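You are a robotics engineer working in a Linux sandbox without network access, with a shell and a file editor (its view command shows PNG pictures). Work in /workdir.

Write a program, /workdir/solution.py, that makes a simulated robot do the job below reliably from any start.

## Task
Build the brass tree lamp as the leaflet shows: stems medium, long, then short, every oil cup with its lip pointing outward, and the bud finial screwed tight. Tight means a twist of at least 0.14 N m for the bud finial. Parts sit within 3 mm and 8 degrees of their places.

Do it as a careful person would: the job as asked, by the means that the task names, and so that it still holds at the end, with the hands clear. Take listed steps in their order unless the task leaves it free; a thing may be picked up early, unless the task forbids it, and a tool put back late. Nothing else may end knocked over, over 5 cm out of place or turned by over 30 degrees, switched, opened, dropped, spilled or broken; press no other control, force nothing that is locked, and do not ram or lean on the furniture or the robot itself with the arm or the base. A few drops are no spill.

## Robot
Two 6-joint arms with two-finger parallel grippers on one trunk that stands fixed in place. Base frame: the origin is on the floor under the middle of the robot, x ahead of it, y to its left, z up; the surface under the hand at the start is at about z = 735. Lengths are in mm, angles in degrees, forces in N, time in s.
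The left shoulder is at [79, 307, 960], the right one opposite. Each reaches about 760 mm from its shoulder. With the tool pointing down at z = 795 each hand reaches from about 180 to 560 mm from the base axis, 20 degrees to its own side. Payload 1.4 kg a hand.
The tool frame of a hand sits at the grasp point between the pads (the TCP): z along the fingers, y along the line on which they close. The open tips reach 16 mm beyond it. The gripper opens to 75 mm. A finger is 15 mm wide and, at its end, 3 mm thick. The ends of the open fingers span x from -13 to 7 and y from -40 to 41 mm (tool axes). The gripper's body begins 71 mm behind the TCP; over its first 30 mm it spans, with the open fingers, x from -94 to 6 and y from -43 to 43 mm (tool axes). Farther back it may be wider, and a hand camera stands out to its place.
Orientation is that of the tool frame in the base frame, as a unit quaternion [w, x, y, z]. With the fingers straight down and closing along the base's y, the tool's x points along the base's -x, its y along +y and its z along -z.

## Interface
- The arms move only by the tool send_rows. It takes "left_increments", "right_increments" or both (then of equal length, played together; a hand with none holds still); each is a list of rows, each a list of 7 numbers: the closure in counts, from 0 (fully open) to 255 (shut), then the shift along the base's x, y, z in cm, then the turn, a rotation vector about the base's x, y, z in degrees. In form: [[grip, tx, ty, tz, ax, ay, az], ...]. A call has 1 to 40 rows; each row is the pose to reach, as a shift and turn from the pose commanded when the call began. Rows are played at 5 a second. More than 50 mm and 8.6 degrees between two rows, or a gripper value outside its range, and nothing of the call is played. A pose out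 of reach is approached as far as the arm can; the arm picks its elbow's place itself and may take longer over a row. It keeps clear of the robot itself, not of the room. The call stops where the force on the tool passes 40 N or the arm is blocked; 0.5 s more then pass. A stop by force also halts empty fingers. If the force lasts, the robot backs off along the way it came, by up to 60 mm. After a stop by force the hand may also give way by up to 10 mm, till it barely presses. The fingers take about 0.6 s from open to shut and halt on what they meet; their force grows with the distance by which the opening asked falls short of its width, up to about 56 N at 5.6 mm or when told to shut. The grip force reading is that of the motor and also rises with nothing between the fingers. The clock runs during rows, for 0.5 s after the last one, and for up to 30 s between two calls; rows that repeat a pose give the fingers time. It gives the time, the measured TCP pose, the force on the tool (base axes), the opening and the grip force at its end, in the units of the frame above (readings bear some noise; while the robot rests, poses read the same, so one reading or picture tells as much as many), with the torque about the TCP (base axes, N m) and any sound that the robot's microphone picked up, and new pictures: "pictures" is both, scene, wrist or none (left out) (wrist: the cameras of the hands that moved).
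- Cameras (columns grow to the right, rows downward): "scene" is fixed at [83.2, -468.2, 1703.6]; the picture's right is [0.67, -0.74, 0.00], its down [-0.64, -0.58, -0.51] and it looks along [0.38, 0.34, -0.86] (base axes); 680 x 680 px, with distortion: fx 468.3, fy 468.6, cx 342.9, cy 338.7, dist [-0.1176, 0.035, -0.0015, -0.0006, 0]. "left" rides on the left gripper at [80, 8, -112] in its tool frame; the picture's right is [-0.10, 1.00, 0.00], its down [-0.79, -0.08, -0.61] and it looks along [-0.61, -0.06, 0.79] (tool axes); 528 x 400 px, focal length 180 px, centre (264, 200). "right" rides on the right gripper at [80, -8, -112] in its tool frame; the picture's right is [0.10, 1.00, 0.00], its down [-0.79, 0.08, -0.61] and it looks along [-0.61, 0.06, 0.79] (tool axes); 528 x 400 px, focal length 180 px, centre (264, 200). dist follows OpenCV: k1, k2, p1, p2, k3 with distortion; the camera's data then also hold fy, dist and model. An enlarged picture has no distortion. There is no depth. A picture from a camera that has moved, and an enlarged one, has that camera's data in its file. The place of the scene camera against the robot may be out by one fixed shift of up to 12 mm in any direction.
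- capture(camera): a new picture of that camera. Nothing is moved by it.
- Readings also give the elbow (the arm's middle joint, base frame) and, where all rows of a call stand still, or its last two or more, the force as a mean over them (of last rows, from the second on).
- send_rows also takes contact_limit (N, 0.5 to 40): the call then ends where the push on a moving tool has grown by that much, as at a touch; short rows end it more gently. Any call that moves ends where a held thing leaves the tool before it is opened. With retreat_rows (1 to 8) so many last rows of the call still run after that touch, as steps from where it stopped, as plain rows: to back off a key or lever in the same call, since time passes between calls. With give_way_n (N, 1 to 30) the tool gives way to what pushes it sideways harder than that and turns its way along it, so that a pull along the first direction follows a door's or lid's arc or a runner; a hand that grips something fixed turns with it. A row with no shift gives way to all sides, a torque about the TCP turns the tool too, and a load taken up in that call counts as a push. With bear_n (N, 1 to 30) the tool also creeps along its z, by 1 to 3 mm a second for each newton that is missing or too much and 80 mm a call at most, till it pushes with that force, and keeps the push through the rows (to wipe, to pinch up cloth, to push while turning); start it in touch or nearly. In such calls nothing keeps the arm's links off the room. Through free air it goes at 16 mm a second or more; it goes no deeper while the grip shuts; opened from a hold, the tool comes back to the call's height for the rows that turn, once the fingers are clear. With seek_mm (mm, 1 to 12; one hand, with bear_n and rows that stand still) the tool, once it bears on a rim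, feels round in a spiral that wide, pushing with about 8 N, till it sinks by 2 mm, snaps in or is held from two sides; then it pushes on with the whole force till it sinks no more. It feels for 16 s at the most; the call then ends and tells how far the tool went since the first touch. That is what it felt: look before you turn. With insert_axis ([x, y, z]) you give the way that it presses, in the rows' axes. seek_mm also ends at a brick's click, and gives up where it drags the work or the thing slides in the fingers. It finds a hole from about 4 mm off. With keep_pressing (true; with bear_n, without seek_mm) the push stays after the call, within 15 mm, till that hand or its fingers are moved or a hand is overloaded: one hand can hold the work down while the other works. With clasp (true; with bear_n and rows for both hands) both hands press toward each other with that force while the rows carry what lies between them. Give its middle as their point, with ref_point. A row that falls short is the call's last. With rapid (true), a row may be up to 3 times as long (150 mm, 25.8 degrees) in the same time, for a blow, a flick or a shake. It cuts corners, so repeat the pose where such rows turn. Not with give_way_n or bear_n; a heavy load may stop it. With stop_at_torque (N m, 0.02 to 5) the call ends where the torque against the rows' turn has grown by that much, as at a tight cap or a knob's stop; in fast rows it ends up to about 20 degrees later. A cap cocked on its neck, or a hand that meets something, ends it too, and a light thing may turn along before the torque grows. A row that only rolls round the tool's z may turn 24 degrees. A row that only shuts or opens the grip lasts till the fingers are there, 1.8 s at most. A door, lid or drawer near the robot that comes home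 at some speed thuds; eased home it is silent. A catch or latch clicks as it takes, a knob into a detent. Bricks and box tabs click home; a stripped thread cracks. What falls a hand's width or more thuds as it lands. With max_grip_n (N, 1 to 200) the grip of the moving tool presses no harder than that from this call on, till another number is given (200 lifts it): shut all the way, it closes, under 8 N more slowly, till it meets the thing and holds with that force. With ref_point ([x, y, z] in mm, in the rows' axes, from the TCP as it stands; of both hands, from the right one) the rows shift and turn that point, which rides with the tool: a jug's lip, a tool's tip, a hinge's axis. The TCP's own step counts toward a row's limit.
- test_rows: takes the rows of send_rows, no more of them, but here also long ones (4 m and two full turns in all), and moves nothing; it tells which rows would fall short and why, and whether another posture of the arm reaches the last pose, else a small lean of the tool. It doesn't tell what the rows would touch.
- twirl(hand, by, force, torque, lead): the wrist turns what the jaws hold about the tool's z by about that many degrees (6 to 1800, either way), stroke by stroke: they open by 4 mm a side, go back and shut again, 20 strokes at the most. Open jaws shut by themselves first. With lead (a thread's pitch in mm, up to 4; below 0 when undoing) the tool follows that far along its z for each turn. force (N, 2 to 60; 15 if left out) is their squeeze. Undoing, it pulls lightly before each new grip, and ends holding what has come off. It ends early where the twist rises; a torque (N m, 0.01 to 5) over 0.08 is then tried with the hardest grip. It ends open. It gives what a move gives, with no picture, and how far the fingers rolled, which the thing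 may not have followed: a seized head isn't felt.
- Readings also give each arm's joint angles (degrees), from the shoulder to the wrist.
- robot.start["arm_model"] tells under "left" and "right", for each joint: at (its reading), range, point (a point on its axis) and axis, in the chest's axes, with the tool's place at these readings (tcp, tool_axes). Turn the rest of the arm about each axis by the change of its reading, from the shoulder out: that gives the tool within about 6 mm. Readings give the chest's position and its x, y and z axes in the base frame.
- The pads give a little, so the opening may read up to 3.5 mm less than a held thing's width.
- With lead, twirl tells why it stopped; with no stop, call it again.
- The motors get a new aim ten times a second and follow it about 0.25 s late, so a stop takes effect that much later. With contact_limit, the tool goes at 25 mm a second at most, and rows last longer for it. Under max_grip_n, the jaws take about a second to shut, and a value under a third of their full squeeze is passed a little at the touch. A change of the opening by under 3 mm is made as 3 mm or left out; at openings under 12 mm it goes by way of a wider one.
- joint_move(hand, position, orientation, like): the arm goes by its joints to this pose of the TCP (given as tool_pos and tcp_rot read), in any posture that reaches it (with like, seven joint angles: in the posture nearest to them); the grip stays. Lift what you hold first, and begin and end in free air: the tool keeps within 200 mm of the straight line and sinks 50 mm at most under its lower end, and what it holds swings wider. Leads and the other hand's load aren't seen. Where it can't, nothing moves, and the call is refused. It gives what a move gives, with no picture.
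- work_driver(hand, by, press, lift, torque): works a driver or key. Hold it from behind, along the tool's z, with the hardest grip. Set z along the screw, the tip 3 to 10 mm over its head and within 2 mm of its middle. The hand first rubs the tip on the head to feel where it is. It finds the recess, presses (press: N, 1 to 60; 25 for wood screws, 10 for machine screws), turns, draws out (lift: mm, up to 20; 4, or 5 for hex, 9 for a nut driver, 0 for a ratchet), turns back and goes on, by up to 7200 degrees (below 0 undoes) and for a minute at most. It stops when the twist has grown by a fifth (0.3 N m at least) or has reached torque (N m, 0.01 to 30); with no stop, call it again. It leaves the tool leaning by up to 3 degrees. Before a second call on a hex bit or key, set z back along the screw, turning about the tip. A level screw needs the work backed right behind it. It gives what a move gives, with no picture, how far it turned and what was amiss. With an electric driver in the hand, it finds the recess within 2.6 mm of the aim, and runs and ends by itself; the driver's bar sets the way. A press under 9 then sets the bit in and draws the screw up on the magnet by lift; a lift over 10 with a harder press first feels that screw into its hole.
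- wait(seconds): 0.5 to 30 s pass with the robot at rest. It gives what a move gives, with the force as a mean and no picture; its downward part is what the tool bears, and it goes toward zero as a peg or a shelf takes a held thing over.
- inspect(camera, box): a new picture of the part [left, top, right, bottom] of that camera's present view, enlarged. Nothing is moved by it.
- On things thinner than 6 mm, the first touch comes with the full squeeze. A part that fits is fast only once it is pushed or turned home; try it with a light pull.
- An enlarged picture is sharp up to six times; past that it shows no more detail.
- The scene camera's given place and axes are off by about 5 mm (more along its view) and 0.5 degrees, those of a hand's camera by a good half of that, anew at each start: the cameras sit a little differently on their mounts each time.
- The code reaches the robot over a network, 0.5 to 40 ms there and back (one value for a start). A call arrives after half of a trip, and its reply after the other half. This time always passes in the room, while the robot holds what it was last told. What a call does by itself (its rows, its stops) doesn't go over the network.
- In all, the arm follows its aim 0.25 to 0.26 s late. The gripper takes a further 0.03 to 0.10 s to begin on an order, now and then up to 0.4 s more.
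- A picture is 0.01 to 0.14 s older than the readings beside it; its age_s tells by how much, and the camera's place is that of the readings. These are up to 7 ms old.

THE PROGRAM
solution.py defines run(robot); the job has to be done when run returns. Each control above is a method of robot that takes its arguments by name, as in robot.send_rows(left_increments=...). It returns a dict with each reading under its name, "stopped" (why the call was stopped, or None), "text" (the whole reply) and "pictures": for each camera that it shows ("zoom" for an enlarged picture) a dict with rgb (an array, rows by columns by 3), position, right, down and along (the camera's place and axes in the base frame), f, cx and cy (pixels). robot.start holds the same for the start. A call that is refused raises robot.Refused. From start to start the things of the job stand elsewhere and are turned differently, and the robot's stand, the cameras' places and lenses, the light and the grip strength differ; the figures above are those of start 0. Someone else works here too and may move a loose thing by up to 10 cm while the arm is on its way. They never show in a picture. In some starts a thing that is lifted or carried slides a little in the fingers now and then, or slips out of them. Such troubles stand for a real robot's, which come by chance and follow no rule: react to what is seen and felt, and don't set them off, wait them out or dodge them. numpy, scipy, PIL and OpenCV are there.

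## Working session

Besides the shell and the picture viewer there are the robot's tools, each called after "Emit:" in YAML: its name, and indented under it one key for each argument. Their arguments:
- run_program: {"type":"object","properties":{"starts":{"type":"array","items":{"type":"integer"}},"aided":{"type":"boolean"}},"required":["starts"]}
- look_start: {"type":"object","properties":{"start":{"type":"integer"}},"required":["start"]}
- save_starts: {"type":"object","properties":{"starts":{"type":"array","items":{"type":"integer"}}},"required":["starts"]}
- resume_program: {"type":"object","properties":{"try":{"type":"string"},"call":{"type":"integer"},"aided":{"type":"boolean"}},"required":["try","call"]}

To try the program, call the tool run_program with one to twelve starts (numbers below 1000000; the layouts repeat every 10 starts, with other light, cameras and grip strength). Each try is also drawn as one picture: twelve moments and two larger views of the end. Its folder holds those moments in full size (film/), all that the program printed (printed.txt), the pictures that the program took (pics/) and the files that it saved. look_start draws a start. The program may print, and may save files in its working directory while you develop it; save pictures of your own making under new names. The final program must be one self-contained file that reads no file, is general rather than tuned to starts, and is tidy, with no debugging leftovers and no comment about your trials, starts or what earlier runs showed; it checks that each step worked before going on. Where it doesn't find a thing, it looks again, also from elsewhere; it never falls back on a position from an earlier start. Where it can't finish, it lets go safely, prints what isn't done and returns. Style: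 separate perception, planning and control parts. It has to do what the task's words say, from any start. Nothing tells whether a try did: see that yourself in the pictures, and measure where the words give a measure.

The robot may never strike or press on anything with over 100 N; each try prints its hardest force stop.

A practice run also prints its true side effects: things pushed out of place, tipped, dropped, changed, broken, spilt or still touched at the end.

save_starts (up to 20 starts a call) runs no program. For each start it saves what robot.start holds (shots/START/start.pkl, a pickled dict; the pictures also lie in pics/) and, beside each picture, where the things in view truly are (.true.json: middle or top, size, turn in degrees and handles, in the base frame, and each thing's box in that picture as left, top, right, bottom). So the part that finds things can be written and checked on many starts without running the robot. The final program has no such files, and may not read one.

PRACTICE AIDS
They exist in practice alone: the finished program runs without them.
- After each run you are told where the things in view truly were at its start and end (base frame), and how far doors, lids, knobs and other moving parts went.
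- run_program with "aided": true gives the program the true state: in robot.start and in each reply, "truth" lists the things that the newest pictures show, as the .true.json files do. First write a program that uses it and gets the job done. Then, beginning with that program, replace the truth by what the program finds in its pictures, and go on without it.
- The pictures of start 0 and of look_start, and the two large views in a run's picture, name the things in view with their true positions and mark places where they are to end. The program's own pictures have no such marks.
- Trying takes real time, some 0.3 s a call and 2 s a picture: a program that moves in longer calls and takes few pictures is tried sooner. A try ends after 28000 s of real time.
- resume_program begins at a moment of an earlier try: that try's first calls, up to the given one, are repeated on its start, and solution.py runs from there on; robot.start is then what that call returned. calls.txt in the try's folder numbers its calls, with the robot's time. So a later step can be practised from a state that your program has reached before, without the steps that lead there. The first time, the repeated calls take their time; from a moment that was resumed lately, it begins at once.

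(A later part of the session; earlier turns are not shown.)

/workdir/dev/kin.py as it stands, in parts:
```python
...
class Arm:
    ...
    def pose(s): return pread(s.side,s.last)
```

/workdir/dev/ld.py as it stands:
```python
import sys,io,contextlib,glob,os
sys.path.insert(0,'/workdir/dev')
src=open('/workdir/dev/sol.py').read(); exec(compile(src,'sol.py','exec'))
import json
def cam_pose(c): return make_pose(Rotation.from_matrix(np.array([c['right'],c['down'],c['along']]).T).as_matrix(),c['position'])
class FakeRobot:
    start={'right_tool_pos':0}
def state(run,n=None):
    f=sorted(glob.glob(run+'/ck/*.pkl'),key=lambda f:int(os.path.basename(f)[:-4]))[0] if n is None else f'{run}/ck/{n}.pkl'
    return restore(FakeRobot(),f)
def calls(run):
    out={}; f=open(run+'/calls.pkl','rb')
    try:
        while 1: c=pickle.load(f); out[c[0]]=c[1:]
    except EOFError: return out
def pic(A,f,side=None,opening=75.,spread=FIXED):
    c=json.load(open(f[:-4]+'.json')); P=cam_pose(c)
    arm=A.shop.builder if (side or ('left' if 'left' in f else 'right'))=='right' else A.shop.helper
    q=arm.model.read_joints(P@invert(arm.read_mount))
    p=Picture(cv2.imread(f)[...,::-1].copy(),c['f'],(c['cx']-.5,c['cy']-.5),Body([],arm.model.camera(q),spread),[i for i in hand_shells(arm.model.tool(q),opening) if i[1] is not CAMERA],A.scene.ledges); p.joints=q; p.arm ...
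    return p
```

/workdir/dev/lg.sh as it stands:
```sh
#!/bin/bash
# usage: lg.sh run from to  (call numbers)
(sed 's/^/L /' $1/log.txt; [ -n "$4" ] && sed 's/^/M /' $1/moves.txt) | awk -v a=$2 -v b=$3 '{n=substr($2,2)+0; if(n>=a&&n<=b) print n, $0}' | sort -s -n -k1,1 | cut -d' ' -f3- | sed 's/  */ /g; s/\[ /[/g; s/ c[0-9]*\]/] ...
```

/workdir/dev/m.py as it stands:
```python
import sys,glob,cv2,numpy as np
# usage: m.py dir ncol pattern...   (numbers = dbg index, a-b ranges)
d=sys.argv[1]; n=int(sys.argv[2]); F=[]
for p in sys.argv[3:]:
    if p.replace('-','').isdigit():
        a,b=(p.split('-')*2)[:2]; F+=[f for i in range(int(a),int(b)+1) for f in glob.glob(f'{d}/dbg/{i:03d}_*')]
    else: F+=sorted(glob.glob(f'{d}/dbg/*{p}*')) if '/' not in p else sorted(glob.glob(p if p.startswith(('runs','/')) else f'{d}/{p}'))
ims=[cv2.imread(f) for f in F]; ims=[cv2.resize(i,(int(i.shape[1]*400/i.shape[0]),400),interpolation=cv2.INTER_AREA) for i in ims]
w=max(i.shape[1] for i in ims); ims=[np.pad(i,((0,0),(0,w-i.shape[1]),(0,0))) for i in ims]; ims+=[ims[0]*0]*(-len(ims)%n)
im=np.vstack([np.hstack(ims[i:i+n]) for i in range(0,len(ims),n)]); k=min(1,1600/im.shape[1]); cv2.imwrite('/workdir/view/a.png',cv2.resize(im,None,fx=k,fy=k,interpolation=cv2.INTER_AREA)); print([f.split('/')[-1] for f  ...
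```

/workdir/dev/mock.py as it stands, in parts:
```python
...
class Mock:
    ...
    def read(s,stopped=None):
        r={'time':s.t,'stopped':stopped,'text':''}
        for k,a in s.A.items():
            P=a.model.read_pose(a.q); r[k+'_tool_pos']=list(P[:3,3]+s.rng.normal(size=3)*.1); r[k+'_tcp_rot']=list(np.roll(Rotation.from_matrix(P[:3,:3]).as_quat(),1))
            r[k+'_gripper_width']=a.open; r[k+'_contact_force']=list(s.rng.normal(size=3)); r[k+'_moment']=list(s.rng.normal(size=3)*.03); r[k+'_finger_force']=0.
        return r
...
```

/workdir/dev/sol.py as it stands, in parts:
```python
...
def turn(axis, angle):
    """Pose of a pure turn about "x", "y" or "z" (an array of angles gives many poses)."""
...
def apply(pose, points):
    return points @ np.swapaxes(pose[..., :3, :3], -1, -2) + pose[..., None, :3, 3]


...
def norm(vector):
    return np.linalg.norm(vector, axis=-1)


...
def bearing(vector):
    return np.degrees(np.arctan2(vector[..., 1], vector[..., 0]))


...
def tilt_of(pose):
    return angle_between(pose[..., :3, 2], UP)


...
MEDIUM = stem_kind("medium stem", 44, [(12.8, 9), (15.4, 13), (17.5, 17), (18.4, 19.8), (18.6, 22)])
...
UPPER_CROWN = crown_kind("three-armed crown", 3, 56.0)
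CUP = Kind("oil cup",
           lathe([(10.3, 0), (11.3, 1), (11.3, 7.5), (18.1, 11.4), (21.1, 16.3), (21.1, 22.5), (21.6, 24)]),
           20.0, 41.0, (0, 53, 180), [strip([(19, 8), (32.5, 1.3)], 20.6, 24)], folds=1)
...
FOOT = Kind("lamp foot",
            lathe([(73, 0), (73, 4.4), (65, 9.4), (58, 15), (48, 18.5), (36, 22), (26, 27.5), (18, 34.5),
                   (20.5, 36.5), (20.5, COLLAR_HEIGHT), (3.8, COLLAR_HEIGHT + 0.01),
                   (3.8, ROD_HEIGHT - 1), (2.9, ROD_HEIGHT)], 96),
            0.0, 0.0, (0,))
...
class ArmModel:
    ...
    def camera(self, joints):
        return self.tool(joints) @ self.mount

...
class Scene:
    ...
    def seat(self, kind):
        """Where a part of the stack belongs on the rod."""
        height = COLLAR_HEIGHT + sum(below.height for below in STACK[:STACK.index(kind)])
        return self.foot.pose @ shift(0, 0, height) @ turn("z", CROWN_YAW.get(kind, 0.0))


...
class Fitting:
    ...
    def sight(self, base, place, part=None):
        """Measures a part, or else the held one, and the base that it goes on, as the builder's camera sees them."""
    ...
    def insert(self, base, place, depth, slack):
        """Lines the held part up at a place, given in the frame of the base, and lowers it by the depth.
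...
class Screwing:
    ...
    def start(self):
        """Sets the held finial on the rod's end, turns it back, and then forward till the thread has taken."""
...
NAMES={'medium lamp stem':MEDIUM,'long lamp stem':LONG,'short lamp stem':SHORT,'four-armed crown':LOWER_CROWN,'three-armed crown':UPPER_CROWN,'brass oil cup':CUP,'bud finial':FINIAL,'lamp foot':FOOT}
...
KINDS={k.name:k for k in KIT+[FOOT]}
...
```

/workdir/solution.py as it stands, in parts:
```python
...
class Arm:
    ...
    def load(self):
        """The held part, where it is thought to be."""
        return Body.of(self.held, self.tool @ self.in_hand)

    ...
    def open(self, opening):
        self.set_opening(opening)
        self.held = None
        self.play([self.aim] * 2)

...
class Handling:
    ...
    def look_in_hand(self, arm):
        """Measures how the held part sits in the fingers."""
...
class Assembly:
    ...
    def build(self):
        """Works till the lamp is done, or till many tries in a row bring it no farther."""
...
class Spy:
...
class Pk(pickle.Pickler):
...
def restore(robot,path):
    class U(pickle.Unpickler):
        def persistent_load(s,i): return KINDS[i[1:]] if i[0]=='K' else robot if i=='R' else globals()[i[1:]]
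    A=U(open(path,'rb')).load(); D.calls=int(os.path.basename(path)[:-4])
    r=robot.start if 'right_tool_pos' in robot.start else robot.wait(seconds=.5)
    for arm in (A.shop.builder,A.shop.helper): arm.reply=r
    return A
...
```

View /workdir/view/a.png

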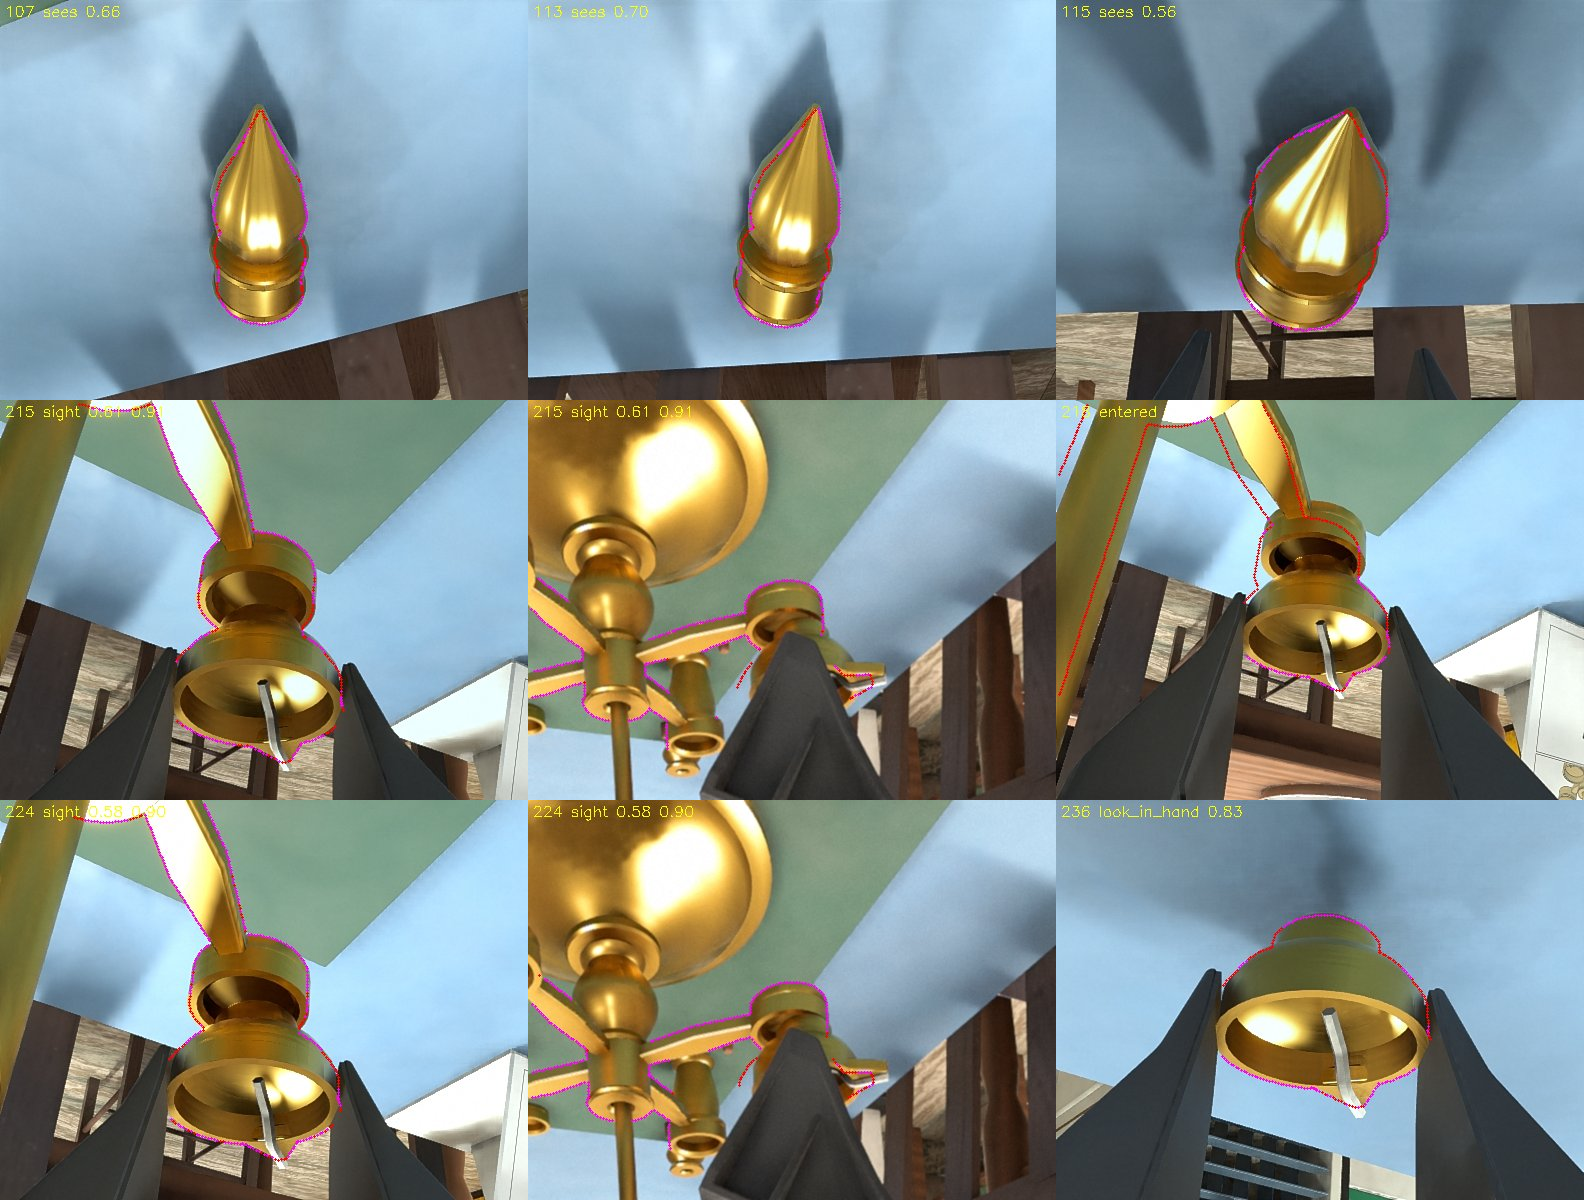

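```bash
cd /workdir && df -h . | tail -1; grep -h "inserted" runs/01[27]*/log.txt | awk '{d=$(NF)-$(NF-2); printf "%.1f/%.1f ", d, $NF}'; echo; ls runs/017_start29/pics | sed -n 300,306p; cat runs/017_start29/pics/215*true* 2>/dev/null | head -c 1200; python3 - <<'E'
import sys; sys.path.insert(0,'/workdir/dev')
from ld import *
c=calls('/workdir/runs/017_start29'); print([k for k in c if 205<k<220]); print(c[217][2].get('truth'))
E
```

```text
/dev/vda        252G  2.8G   79G   4% /
-1.8/24.0 -1.9/24.0 -1.3/13.0 1.7/13.0 -0.9/13.0 -1.8/13.0 -1.0/24.0 -3.1/24.0 0.0/24.0 -0.3/24.0 -2.0/24.0 -3.0/24.0 -1.1/24.0 -0.9/24.0 -1.6/24.0 -0.6/13.0 -0.8/13.0 0.0/13.0 4.0/13.0 4.5/13.0 4.1/13.0 0.3/23.0 -0.7/24.6 -0.3/22.4 -1.0/11.6 -0.3/13.8 0.7/10.9 0.1/25.3 0.1/24.1 -0.6/11.7 1.4/12.1 0.9/11.3 0.1/10.6 -0.2/23.6 -1.7/25.4 0.4/12.5 0.5/11.5 0.5/11.5 1.0/26.0 0.0/24.9 3.5/10.1 4.3/13.1 4.2/12.1 0.3/9.8 -0.4/13.9 4.8/10.7 -0.3/12.2 
352_zoom.png
353_zoom.json
353_zoom.png
355_zoom.json
355_zoom.png
356_zoom.json
356_zoom.png
[207, 208, 210, 213, 216, 217, 219]
[{'name': 'medium lamp stem', 'centre': [477.0, -260.0, 809.0], 'size': [38.0, 36.0, 44.0], 'yaw': -172.0, 'tilt': 0, 'foot_top_z': [787.0, 831.0]}, {'name': 'four-armed crown', 'centre': [478.0, -260.0, 844.0], 'size': [145.0, 145.0, 24.0], 'yaw': 179.0, 'tilt': 4, 'foot_top_z': [824.0, 863.0]}, {'name': 'brass oil cup', 'centre': [416.0, 360.0, 760.0], 'size': [54.0, 41.0, 26.0], 'yaw': 60.0, 'tilt': 0, 'foot_top_z': [747.0, 773.0]}, {'name': 'brass oil cup', 'centre': [487.0, 366.0, 760.0], 'size': [54.0, 41.0, 26.0], 'yaw': 100.0, 'tilt': 0, 'foot_top_z': [747.0, 773.0]}, {'name': 'brass oil cup', 'centre': [561.0, 360.0, 760.0], 'size': [54.0, 41.0, 26.0], 'yaw': 110.0, 'tilt': 0, 'foot_top_z': [747.0, 773.0]}, {'name':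 'brass oil cup', 'centre': [543.0, -195.0, 849.0], 'size': [54.0, 41.0, 26.0], 'yaw': 45.0, 'tilt': 3, 'foot_top_z': [835.0, 864.0]}, {'name': 'long lamp stem', 'centre': [563.0, -398.0, 777.0], 'size': [32.0, 30.0, 60.0], 'yaw': -7.0, 'tilt': 0, 'foot_top_z': [747.0, 807.0]}, {'name': 'three-armed crown', 'centre': [413.0, -466.0, 759.0], 'size': [129.0, 116.0, 24.0], 'yaw': 105.0, 'tilt': 0, 'foot_top_z': [747.0, 771.0]}, {'name': 'brass oil cup', 'centre': [351.0, 256.0, 747.0], 'size': [54.0, 41.0, 26.0], 'yaw': -110.0, 'tilt': 56, 'foot_top_z': [712.0, 782.0]}, {'name': 'brass oil cup', 'centre': [486.0, 275.0, 760.0], 'size': [54.0, 41.0, 26.0], 'yaw': -110.0, 'tilt': 0, 'foot_top_z': [747.0, 773.0]}, {'name': 'brass oil cup', 'centre': [563.0, 272.0, 760.0], 'size': [54.0, 41.0, 26.0], 'yaw': -30.0, 'tilt': 0, 'foot_top_z': [747.0, 773.0]}, {'name': 'short lamp stem', 'centre': [594.0, -514.0, 761.0], 'size': [33.0, 31.0, 28.0], 'yaw': -29.0, 'tilt': 0, 'foot_top_z': [747.0, 775.0]}, {'name': 'bud finial', 'centre': [381.0, -34.0, 748.0], 'size': [27.0, 27.0, 52.0], 'yaw': 36.0, 'tilt': 90, 'foot_top_z': [731.0, 765.0]}, {'name': 'lamp foot', 'centre': [478.0, -260.0, 863.0], 'size': [146.0, 146.0, 233.0], 'yaw': -90.0, 'tilt': 0, 'foot_top_z': [747.0, 980.0]}, {'name': 'lamp work board', 'centre': [488.0, -330.0, 747.0], 'size': [390.0, 230.0, 24.0], 'yaw': -90.0, 'tilt': 0, 'foot_top_z': [735.0, 759.0]}, {'name': 'leaflet', 'centre': [669.0, 212.0, 882.0], 'size': [420.0, 121.0, 295.0], 'yaw': -90.0, 'tilt': 0, 'foot_top_z': [735.0, 1030.0]}]
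```

```bash
cd /workdir && ls runs/017_start29; dev/lg.sh runs/017_start29 186 208 | cut -c1-160; ls runs/017_start29/pics | head -12 | tr '\n' ' '; cat runs/017_start29/pics/214_zoom.json; sed -n 210,218p runs/017_start29/calls.txt | cut -c1-200
```

```text
calls.pkl
calls.txt
ck
dbg
film
film.png
log.txt
moves.txt
pics
printed.txt
solution.py
[186 254s] look oil cup 0.97 [-0.17 -0.16 0.54 5.35 -1.18 5.78]
[186 254s] MOVE oil cup(369,95 t0) r c5 a=24 wp=24 az=-9 -> goal
[190 261s] look oil cup 0.97 [0.1 0.04 -0.22 -0.63 1.38 -0.25]
[192 262s] look oil cup 0.97 [0.05 0.06 -0.23 -1.61 0.78 -0.65]
[195 268s] gripped oil cup width 42.3 of 41.0 [-0.07 0.01 -0.08 0.22 0.06 1.13]
[197 269s] in hand oil cup 0.91 [0.21 0.24 0.42 0.8 -0.17 -1.] width 42.3
[199 272s] in hand oil cup 0.67 [-0.51 0.08 -1.18 -0.11 -0.05 0.22] width 42.3
[203 278s] sight 0.59 0.92 [-2.51 1.61 0.52 0.42 0.47 -1.2]
[203 278s] line up [-1.76 -3.15 -0.88 -1.13 2.58 -9.7] base [-0.34 -0.64 0.06 -1.54 2.85 -1.21]
[206 280s] sight 0.62 0.89 [0.7 0.38 -0.68 0.2 -0.46 -0.14]
[206 280s] line up [0.95 -0.13 -0.14 0.35 0.51 0.68] base [-0.2 -0.85 0.22 -0.63 3.51 -1.79]
[208 282s] inserted 6.6 of 10.1
[208 282s] entered F [-1.3 0.1 5.5] M [0.05 0.06 0.01] lag [-0.52 0.23 -0.11 -0.83 -1.05 3.37]
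000_left.json 000_left.png 000_right.json 000_right.png 000_scene.json 000_scene.png 002_zoom.json 002_zoom.png 004_zoom.json 004_zoom.png 007_right.json 007_right.png 210 283.6 s send_rows
211 283.6 s inspect
212 283.7 s inspect
213 284.8 s send_rows
214 284.8 s inspect
215 284.9 s inspect
216 285.9 s send_rows
217 287.5 s send_rows
218 287.5 s inspectcat: runs/017_start29/pics/214_zoom.json: No such file or directory
```

```bash
cd /workdir && ls runs/017_start29/pics | grep png | awk -F_ '$1>=196 && $1<=222' | tr '\n' ' '; echo; sed -n '1,8p;196,222p' runs/017_start29/calls.txt | awk '{printf "%s:%s ",$1,$4}'; ls runs/017_start29/pics | grep -c png; grep -c "inspect\|capture" runs/017_start29/calls.txt; ls runs/017_start29/pics | tail -3
```

```text
197_zoom.png 200_left.png 203_zoom.png 207_zoom.png 210_zoom.png 214_right.png 215_zoom.png 217_zoom.png 222_zoom.png 
1:send_rows 2:inspect 3:send_rows 4:inspect 5:send_rows 6:capture 7:send_rows 8:capture 196:send_rows 197:inspect 198:send_rows 199:inspect 200:send_rows 201:send_rows 202:inspect 203:inspect 204:send_rows 205:inspect 206:inspect 207:send_rows 208:send_rows 209:inspect 210:send_rows 211:inspect 212:inspect 213:send_rows 214:inspect 215:inspect 216:send_rows 217:send_rows 218:inspect 219:send_rows 220:inspect 221:inspect 222:send_rows 235
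232
507_left.png
508_zoom.json
508_zoom.png
```

```bash
cd /workdir && cat > dev/replay.py <<'E'
"""Replays a recorded run with its own code and dumps the state at each sight/sees/look_in_hand. usage: replay.py run"""
import sys,os,glob,pickle,json,cv2,numpy as np
class End(BaseException): pass
class Replay:
    class Refused(Exception): pass
    def __init__(s,run,n=0):
        s.run=run; s.C={}; f=open(run+'/calls.pkl','rb')
        try:
            while 1: c=pickle.load(f); s.C[c[0]]=c
        except EOFError: pass
        s.names=[l.split()[3] for l in open(run+'/calls.txt')]
        P=sorted((p for p in glob.glob(run+'/pics/*.png') if not os.path.basename(p).startswith('000')),key=lambda p:int(os.path.basename(p).split('_')[0]))
        s.P=dict(zip([i+1 for i,nm in enumerate(s.names) if nm in('inspect','capture')],P)); s.seek(n)
    def seek(s,n):
        s.n=n; k=max([k for k in s.C if k<=n],default=None); s.start=s.C[k][3] if k else None
    def nxt(s,name):
        s.n+=1
        if s.n>len(s.names) or s.names[s.n-1]!=name: raise End(s.n,name)
    def send_rows(s,**kw): s.nxt('send_rows'); return s.C[s.n][3]
    def shot(s): c=json.load(open(s.P[s.n][:-4]+'.json')); c['rgb']=cv2.imread(s.P[s.n])[...,::-1].copy(); return c
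    def capture(s,camera): s.nxt('capture'); return {'text':'','pictures':{camera:s.shot()}}
    def inspect(s,camera,box): s.nxt('inspect'); return {'text':'','pictures':{'zoom':s.shot()}}
if __name__=='__main__':
    run=os.path.abspath(sys.argv[1]); out='/workdir/cases/'+os.path.basename(run); os.makedirs(out,exist_ok=True); os.chdir(out)
    exec(compile(open(run+'/solution.py').read(),'s.py','exec'))
    R=Replay(run); cks=sorted(int(os.path.basename(f)[:-4]) for f in glob.glob(run+'/ck/*.pkl'))
    def hook(cls,name):
        old=getattr(cls,name)
        def new(self,*a,**k):
            with open(f'{out}/{name}_{R.n}.pkl','wb') as f: Pk(f).dump((self,a,k))
            return old(self,*a,**k)
        setattr(cls,name,new)
    hook(Fitting,'sight'); hook(Handling,'sees'); hook(Handling,'look_in_hand')
    spy=Spy.__new__(Spy); spy.Refused=R.Refused
    for nm in('send_rows','capture','inspect'): setattr(spy,nm,getattr(R,nm))
    def checkpoint(A,tag):
        if tag!='stroke' and R.n>first: raise End(R.n,'ck')
    for first in cks[1:]:
        R.seek(first); spy.start=R.start; A=restore(spy,f'{run}/ck/{first}.pkl')
        try: A.build()
        except End as e: print(first,e.args,end=' ',flush=True)
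E
for s in 22 25; do python3 dev/replay.py runs/017_start$s > /tmp/r$s.txt 2>&1 & done; wait; python3 dev/replay.py runs/017_start29 | tail -n 3 | cut -c1-600; tail -n 3 /tmp/r25.txt | cut -c1-600; ls cases/*/ | wc -l; du -sh cases
```

```text
    s.run=run; s.C={}; f=open(run+'/calls.pkl','rb')
                              ~~~^~~~~~~~~~~~~
TypeError: unsupported operand type(s) for +: 'function' and 'str'
5
16K	casesTraceback (most recent call last):
  File "/workdir/dev/replay.py", line 26, in <module>
    R=Replay(run); cks=sorted(int(os.path.basename(f)[:-4]) for f in glob.glob(run+'/ck/*.pkl'))
  File "/workdir/dev/replay.py", line 7, in __init__
    s.run=run; s.C={}; f=open(run+'/calls.pkl','rb')
                              ~~~^~~~~~~~~~~~~
TypeError: unsupported operand type(s) for +: 'function' and 'str'
```

```bash
cd /workdir && sed -i 's/^    run=os.path.abspath(sys.argv\[1\]); out=.*/    RUN=os.path.abspath(sys.argv[1]); out="\/workdir\/cases\/"+os.path.basename(RUN); os.makedirs(out,exist_ok=True); os.chdir(out)/; s/open(run+.\/solution.py.)/open(RUN+"\/solution.py")/; s/R=Replay(run); cks=sorted(int(os.path.basename(f)\[:-4\]) for f in glob.glob(run+/R=Replay(RUN); cks=sorted(int(os.path.basename(f)[:-4]) for f in glob.glob(RUN+/; s/{run}\/ck/{RUN}\/ck/' dev/replay.py
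for s in 22 25; do python3 dev/replay.py runs/017_start$s > /tmp/r$s.txt 2>&1 & done; wait; python3 dev/replay.py runs/017_start29 | tail -n 3 | cut -c1-600; tail -n 3 /tmp/r25.txt | cut -c1-900; ls cases/*/ | wc -l; du -sh cases
```

```text
452 (458, 'ck') Setback in setting a cup on the four-armed crown: cannot reshape array of size 0 into shape (0)
458 (464, 'ck') Setback in setting a cup on the four-armed crown: cannot reshape array of size 0 into shape (0)
464 (470, 'ck') 
669 (675, 'ck') Setback in fitting the short stem: cannot reshape array of size 0 into shape (0)
675 (681, 'ck') Setback in fitting the short stem: cannot reshape array of size 0 into shape (0)
681 (687, 'ck') 
279
54M	cases
```

```bash
cd /workdir && cat > dev/ev.py <<'E'
"""ev.py [kindfilter] [run...]: errors of sight() against truth"""
from ld import *
from replay import Replay
import re
def load_case(f,R):
    class U(pickle.Unpickler):
        def persistent_load(s,i): return KINDS[i[1:]] if i[0]=='K' else R if i=='R' else globals()[i[1:]]
    n=int(re.findall(r'_(\d+)\.pkl',f)[0]); R.seek(n); obj,a,k=U(open(f,'rb')).load()
    for arm in obj.shop.arms: arm.reply=R.start
    return n,obj,a,k
def cases(run,name):
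    R=Replay('/workdir/runs/'+run)
    for f in sorted(glob.glob(f'/workdir/cases/{run}/{name}_*.pkl'),key=lambda f:int(re.findall(r'_(\d+)\.pkl',f)[0])): yield (R,)+load_case(f,R)
def truth_of(R,kind,near,n=None):
    T=[t for t in R.start['truth'] if NAMES.get(t['name']) is kind]
    return min(T,key=lambda t:norm(np.array(t['centre'])-near),default=None)
CENTRE={CUP:[5.7,0,13]}
if __name__=='__main__':
    flt=sys.argv[1]; E=[]
    for run in sys.argv[2:]:
        prev=None; last=-99
        for R,n,F,a,k in cases(run,'sight'):
            b=F.builder
            if len(a)>2 or flt not in b.held.name: continue
            if n-last<=6 and prev is not None: b.in_hand=prev
            load,seen=F.sight(*a,**k); prev=b.in_hand; first=n-last>6; last=n
            W=turn('z',-bearing(F.scene.foot.pose[:3,0]))[:3,:3]; sightline=W@(load.middle-b.model.camera(b.joints)[:3,3]); S=turn('z',-bearing(sightline))[:3,:3]
            foot=truth_of(R,FOOT,0) or truth_of(R,MEDIUM,0); axis=np.r_[foot['centre'][:2],0]
            mine=W@(apply(load.pose,np.array([CENTRE.get(b.held,b.held.middle)]))[0]-seen.pose[:3,3])
            z0=747 if a[0].kind is FOOT else F.scene.seat(a[0].kind)[2,3]
            t=truth_of(R,b.held,axis+[0,0,z0]+mine); true=np.array(t['centre'])-axis-[0,0,z0]
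            if b.held is UPPER_CROWN: continue
            e=S@(mine-true); E.append(e); print(run[-2:],n,b.held.name[:6],'*' if first else ' ','side' if F.side_view else '    ','%.2f %.2f'%(load.match,seen.match),'err(depth,across,z)',e.round(1),'tilt %.1f/%d'%(tilt_of(load.pose),t['tilt']))
    E=np.array(E); print('mean',E.mean(0),'sd',E.std(0),'max',np.abs(E).max(0))
E
cd dev && python3 ev.py cup 017_start22 017_start25 017_start29
```

```text
22 189 oil cu * side 0.57 0.94 err(depth,across,z) [ 1.2 -1.  -0.1] tilt 1.3/0
22 192 oil cu   side 0.62 0.93 err(depth,across,z) [ 1.2 -0.5  0.4] tilt 0.9/1
22 195 oil cu   side 0.60 0.94 err(depth,across,z) [1.4 0.2 0.3] tilt 0.3/1
22 243 oil cu * side 0.96 0.89 err(depth,across,z) [0.9 1.1 3. ] tilt 0.2/0
22 246 oil cu   side 0.97 0.87 err(depth,across,z) [-2.3  0.4  3.8] tilt 0.7/1
22 249 oil cu   side 0.97 0.85 err(depth,across,z) [-2.   0.5  4.1] tilt 1.0/1
22 297 oil cu * side 0.71 0.94 err(depth,across,z) [-2.1  1.1  3.1] tilt 1.1/1
22 300 oil cu   side 0.76 0.94 err(depth,across,z) [-2.4  1.1  4. ] tilt 0.4/0
22 303 oil cu   side 0.78 0.94 err(depth,across,z) [-2.2  0.9  3. ] tilt 0.5/0
22 306 oil cu   side 0.76 0.93 err(depth,across,z) [-2.2  1.1  3.3] tilt 0.8/1
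25 214 oil cu * side 0.74 0.93 err(depth,across,z) [ 0.9 -1.6  1.3] tilt 2.8/1
25 217 oil cu   side 0.68 0.92 err(depth,across,z) [ 0.8 -1.2  2. ] tilt 0.6/2
25 220 oil cu   side 0.75 0.89 err(depth,across,z) [ 0.6 -0.7  0.7] tilt 0.6/3
25 269 oil cu * side 0.79 0.90 err(depth,across,z) [-0.6  1.2  3. ] tilt 0.8/4
25 272 oil cu   side 0.79 0.86 err(depth,across,z) [0.5 0.1 2.3] tilt 2.6/5
25 275 oil cu   side 0.79 0.85 err(depth,across,z) [0.6 0.3 2.5] tilt 1.0/4
25 278 oil cu   side 0.81 0.87 err(depth,across,z) [0.6 0.3 2.6] tilt 0.9/4
25 281 oil cu   side 0.80 0.88 err(depth,across,z) [0.1 0.4 1.9] tilt 0.6/4
25 329 oil cu * side 0.78 0.96 err(depth,across,z) [-2.5  0.5  3.6] tilt 0.4/0
25 332 oil cu   side 0.74 0.95 err(depth,across,z) [-2.7  0.2  3.8] tilt 0.8/1
25 335 oil cu   side 0.72 0.94 err(depth,across,z) [-3.2  0.3  3.9] tilt 0.7/1
25 384 oil cu * side 0.85 0.97 err(depth,across,z) [ 0.9 -0.6  1.4] tilt 0.9/1
25 387 oil cu   side 0.86 0.97 err(depth,across,z) [ 1.1 -0.1  1.2] tilt 0.4/1
25 390 oil cu   side 0.85 0.95 err(depth,across,z) [0.9 0.  1.1] tilt 0.4/1
25 501 oil cu * side 0.85 0.87 err(depth,across,z) [ 0.7 -0.2  1.4] tilt 0.5/0
25 504 oil cu   side 0.88 0.87 err(depth,across,z) [0.8 0.  1.7] tilt 0.5/0
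25 552 oil cu * side 0.75 0.95 err(depth,across,z) [-0.5  0.   2.1] tilt 0.5/0
25 555 oil cu   side 0.87 0.93 err(depth,across,z) [ 0.9 -0.1  1.3] tilt 0.9/1
25 558 oil cu   side 0.82 0.94 err(depth,across,z) [0.1 0.8 1.8] tilt 0.7/0
25 606 oil cu * side 0.75 0.90 err(depth,across,z) [ 0.6 -0.4  1.7] tilt 0.4/1
25 609 oil cu   side 0.80 0.91 err(depth,across,z) [ 1.1 -0.5  1.3] tilt 0.9/2
29 201 oil cu * side 0.61 0.92 err(depth,across,z) [-2.5 -0.5  4.4] tilt 2.9/0
29 204 oil cu   side 0.63 0.89 err(depth,across,z) [-3.7 -0.2  5.4] tilt 1.4/4
29 210 oil cu   side 0.62 0.90 err(depth,across,z) [-3.4 -0.7  4.7] tilt 1.6/4
29 213 oil cu   side 0.60 0.91 err(depth,across,z) [-4.3 -0.6  5.6] tilt 1.7/3
29 219 oil cu   side 0.62 0.92 err(depth,across,z) [-4.7 -0.1  6. ] tilt 1.6/2
29 222 oil cu   side 0.58 0.90 err(depth,across,z) [-5.1 -0.3  6.1] tilt 0.8/3
29 225 oil cu   side 0.54 0.89 err(depth,across,z) [-5.2 -1.   6.2] tilt 0.6/3
29 261 oil cu * side 0.76 0.95 err(depth,across,z) [ 0.2 -1.6  0.6] tilt 0.8/1
29 264 oil cu   side 0.70 0.93 err(depth,across,z) [ 1.  -1.9  1.9] tilt 2.5/0
29 267 oil cu   side 0.62 0.92 err(depth,across,z) [-1.4 -0.7  3.9] tilt 0.9/2
29 270 oil cu   side 0.72 0.93 err(depth,across,z) [ 1.2 -1.3  0.8] tilt 0.6/3
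29 318 oil cu * side 0.78 0.93 err(depth,across,z) [0.5 0.6 3.1] tilt 0.9/4
29 321 oil cu   side 0.82 0.87 err(depth,across,z) [0.  0.6 2.1] tilt 1.5/4
29 324 oil cu   side 0.81 0.89 err(depth,across,z) [0.2 0.5 2.4] tilt 1.3/4
29 327 oil cu   side 0.77 0.86 err(depth,across,z) [0.2 0.3 2.2] tilt 0.9/4
29 375 oil cu * side 0.71 0.94 err(depth,across,z) [-3.1  1.1  4.4] tilt 1.1/1
29 378 oil cu   side 0.78 0.94 err(depth,across,z) [-3.4  1.1  4.6] tilt 0.8/1
29 381 oil cu   side 0.76 0.94 err(depth,across,z) [-3.3  0.2  3.9] tilt 0.9/1
29 387 oil cu   side 0.74 0.96 err(depth,across,z) [-3.9  0.4  4.1] tilt 0.9/1
29 390 oil cu   side 0.80 0.95 err(depth,across,z) [-3.1  0.9  4. ] tilt 0.5/1
29 393 oil cu   side 0.74 0.95 err(depth,across,z) [-3.6  1.   3.7] tilt 0.4/1
mean [-1.04  0.03  2.84] sd [2.02 0.77 1.58] max [5.22 1.9  6.23]
```

```bash
cd /workdir/dev && cat > /tmp/x.py <<'E'
import re
s=open('/workdir/dev/ev.py').read()
s=s.replace("    flt=sys.argv[1]; E=[]","    flt=sys.argv[1]; E=[]; exec(os.environ.get('X',''))")
s=s.replace("e=S@(mine-true); E.append(e); print(","e=S@(mine-true); E.append(e); (first or os.environ.get('ALL')) and print(")
open('/workdir/dev/ev.py','w').write(s)
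E
python3 /tmp/x.py; X="IN_HAND_SPREAD=(.1,)*6" python3 ev.py cup 017_start22 017_start25 017_start29
```

```text
22 189 oil cu * side 0.57 0.94 err(depth,across,z) [ 1.2 -1.  -0.1] tilt 1.3/0
22 243 oil cu * side 0.96 0.89 err(depth,across,z) [0.9 1.1 3. ] tilt 0.2/0
22 297 oil cu * side 0.71 0.94 err(depth,across,z) [-2.1  1.1  3.1] tilt 1.1/1
25 214 oil cu * side 0.74 0.93 err(depth,across,z) [ 0.9 -1.6  1.3] tilt 2.8/1
25 269 oil cu * side 0.79 0.90 err(depth,across,z) [-0.6  1.2  3. ] tilt 0.8/4
25 329 oil cu * side 0.78 0.96 err(depth,across,z) [-2.5  0.5  3.6] tilt 0.4/0
25 384 oil cu * side 0.85 0.97 err(depth,across,z) [ 0.9 -0.6  1.4] tilt 0.9/1
25 501 oil cu * side 0.85 0.87 err(depth,across,z) [ 0.7 -0.2  1.4] tilt 0.5/0
25 552 oil cu * side 0.75 0.95 err(depth,across,z) [-0.5  0.   2.1] tilt 0.5/0
25 606 oil cu * side 0.75 0.90 err(depth,across,z) [ 0.6 -0.4  1.7] tilt 0.4/1
29 201 oil cu * side 0.61 0.92 err(depth,across,z) [-2.5 -0.5  4.4] tilt 2.9/0
29 261 oil cu * side 0.76 0.95 err(depth,across,z) [ 0.2 -1.6  0.6] tilt 0.8/1
29 318 oil cu * side 0.78 0.93 err(depth,across,z) [0.5 0.6 3.1] tilt 0.9/4
29 375 oil cu * side 0.71 0.94 err(depth,across,z) [-3.1  1.1  4.4] tilt 1.1/1
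mean [-1.04  0.03  2.84] sd [2.02 0.77 1.58] max [5.22 1.9  6.23]
```

```bash
cd /workdir/dev && sed -i "s/exec(os.environ.get('X',''))/exec(os.environ.get('X',''),sys.modules['ld'].__dict__)/" ev.py; X="IN_HAND_SPREAD=(.1,)*6" python3 ev.py cup 017_start22 017_start25 017_start29; cd ..; python3 dev/m.py x 3 $(ls runs/017_start29/dbg/*_{197_look,199_look,203_sight}* runs/017_start25/dbg/*_{327_look,331_sight}*)
```

```text
22 189 oil cu * side 0.55 0.91 err(depth,across,z) [ 0.5 -0.8 -0.1] tilt 0.3/0
22 243 oil cu * side 0.86 0.90 err(depth,across,z) [-1.9  0.9  4.7] tilt 0.6/0
22 297 oil cu * side 0.70 0.94 err(depth,across,z) [-2.4  1.1  3.2] tilt 0.9/1
25 214 oil cu * side 0.84 0.92 err(depth,across,z) [ 0.7 -1.4  0.8] tilt 0.5/1
25 269 oil cu * side 0.76 0.89 err(depth,across,z) [-1.2  1.3  3.3] tilt 0.7/4
25 329 oil cu * side 0.78 0.96 err(depth,across,z) [-2.9  0.4  3.8] tilt 0.2/0
25 384 oil cu * side 0.58 0.95 err(depth,across,z) [-2.5 -0.7  3.5] tilt 0.5/1
25 501 oil cu * side 0.88 0.84 err(depth,across,z) [ 0.6 -0.5  0.9] tilt 0.4/0
25 552 oil cu * side 0.72 0.95 err(depth,across,z) [-1.8  0.3  2.7] tilt 0.5/0
25 606 oil cu * side 0.79 0.87 err(depth,across,z) [ 0.3 -0.7  1.9] tilt 0.6/1
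29 201 oil cu * side 0.81 0.93 err(depth,across,z) [ 0.4 -0.7  1.3] tilt 0.2/0
29 261 oil cu * side 0.75 0.95 err(depth,across,z) [ 0.2 -1.6  0.7] tilt 0.6/1
29 318 oil cu * side 0.76 0.92 err(depth,across,z) [-0.5  0.8  3.6] tilt 0.4/4
29 375 oil cu * side 0.69 0.94 err(depth,across,z) [-3.3  1.1  4.5] tilt 1.1/1
mean [-1.61  0.08  3.08] sd [1.54 0.74 1.48] max [4.68 1.59 5.06]
['153_327_look_in_hand.jpg', '154_331_sight.jpg', '155_331_sight.jpg', '113_197_look_in_hand.jpg', '114_199_look_in_hand.jpg', '115_199_look_in_hand.jpg', '116_199_look_in_hand.jpg', '117_199_look_in_hand.jpg', '118_199_look_in_hand.jpg', '119_199_look_in_hand.jpg', '120_203_sight.jpg', '121_203_sight.jpg']
```

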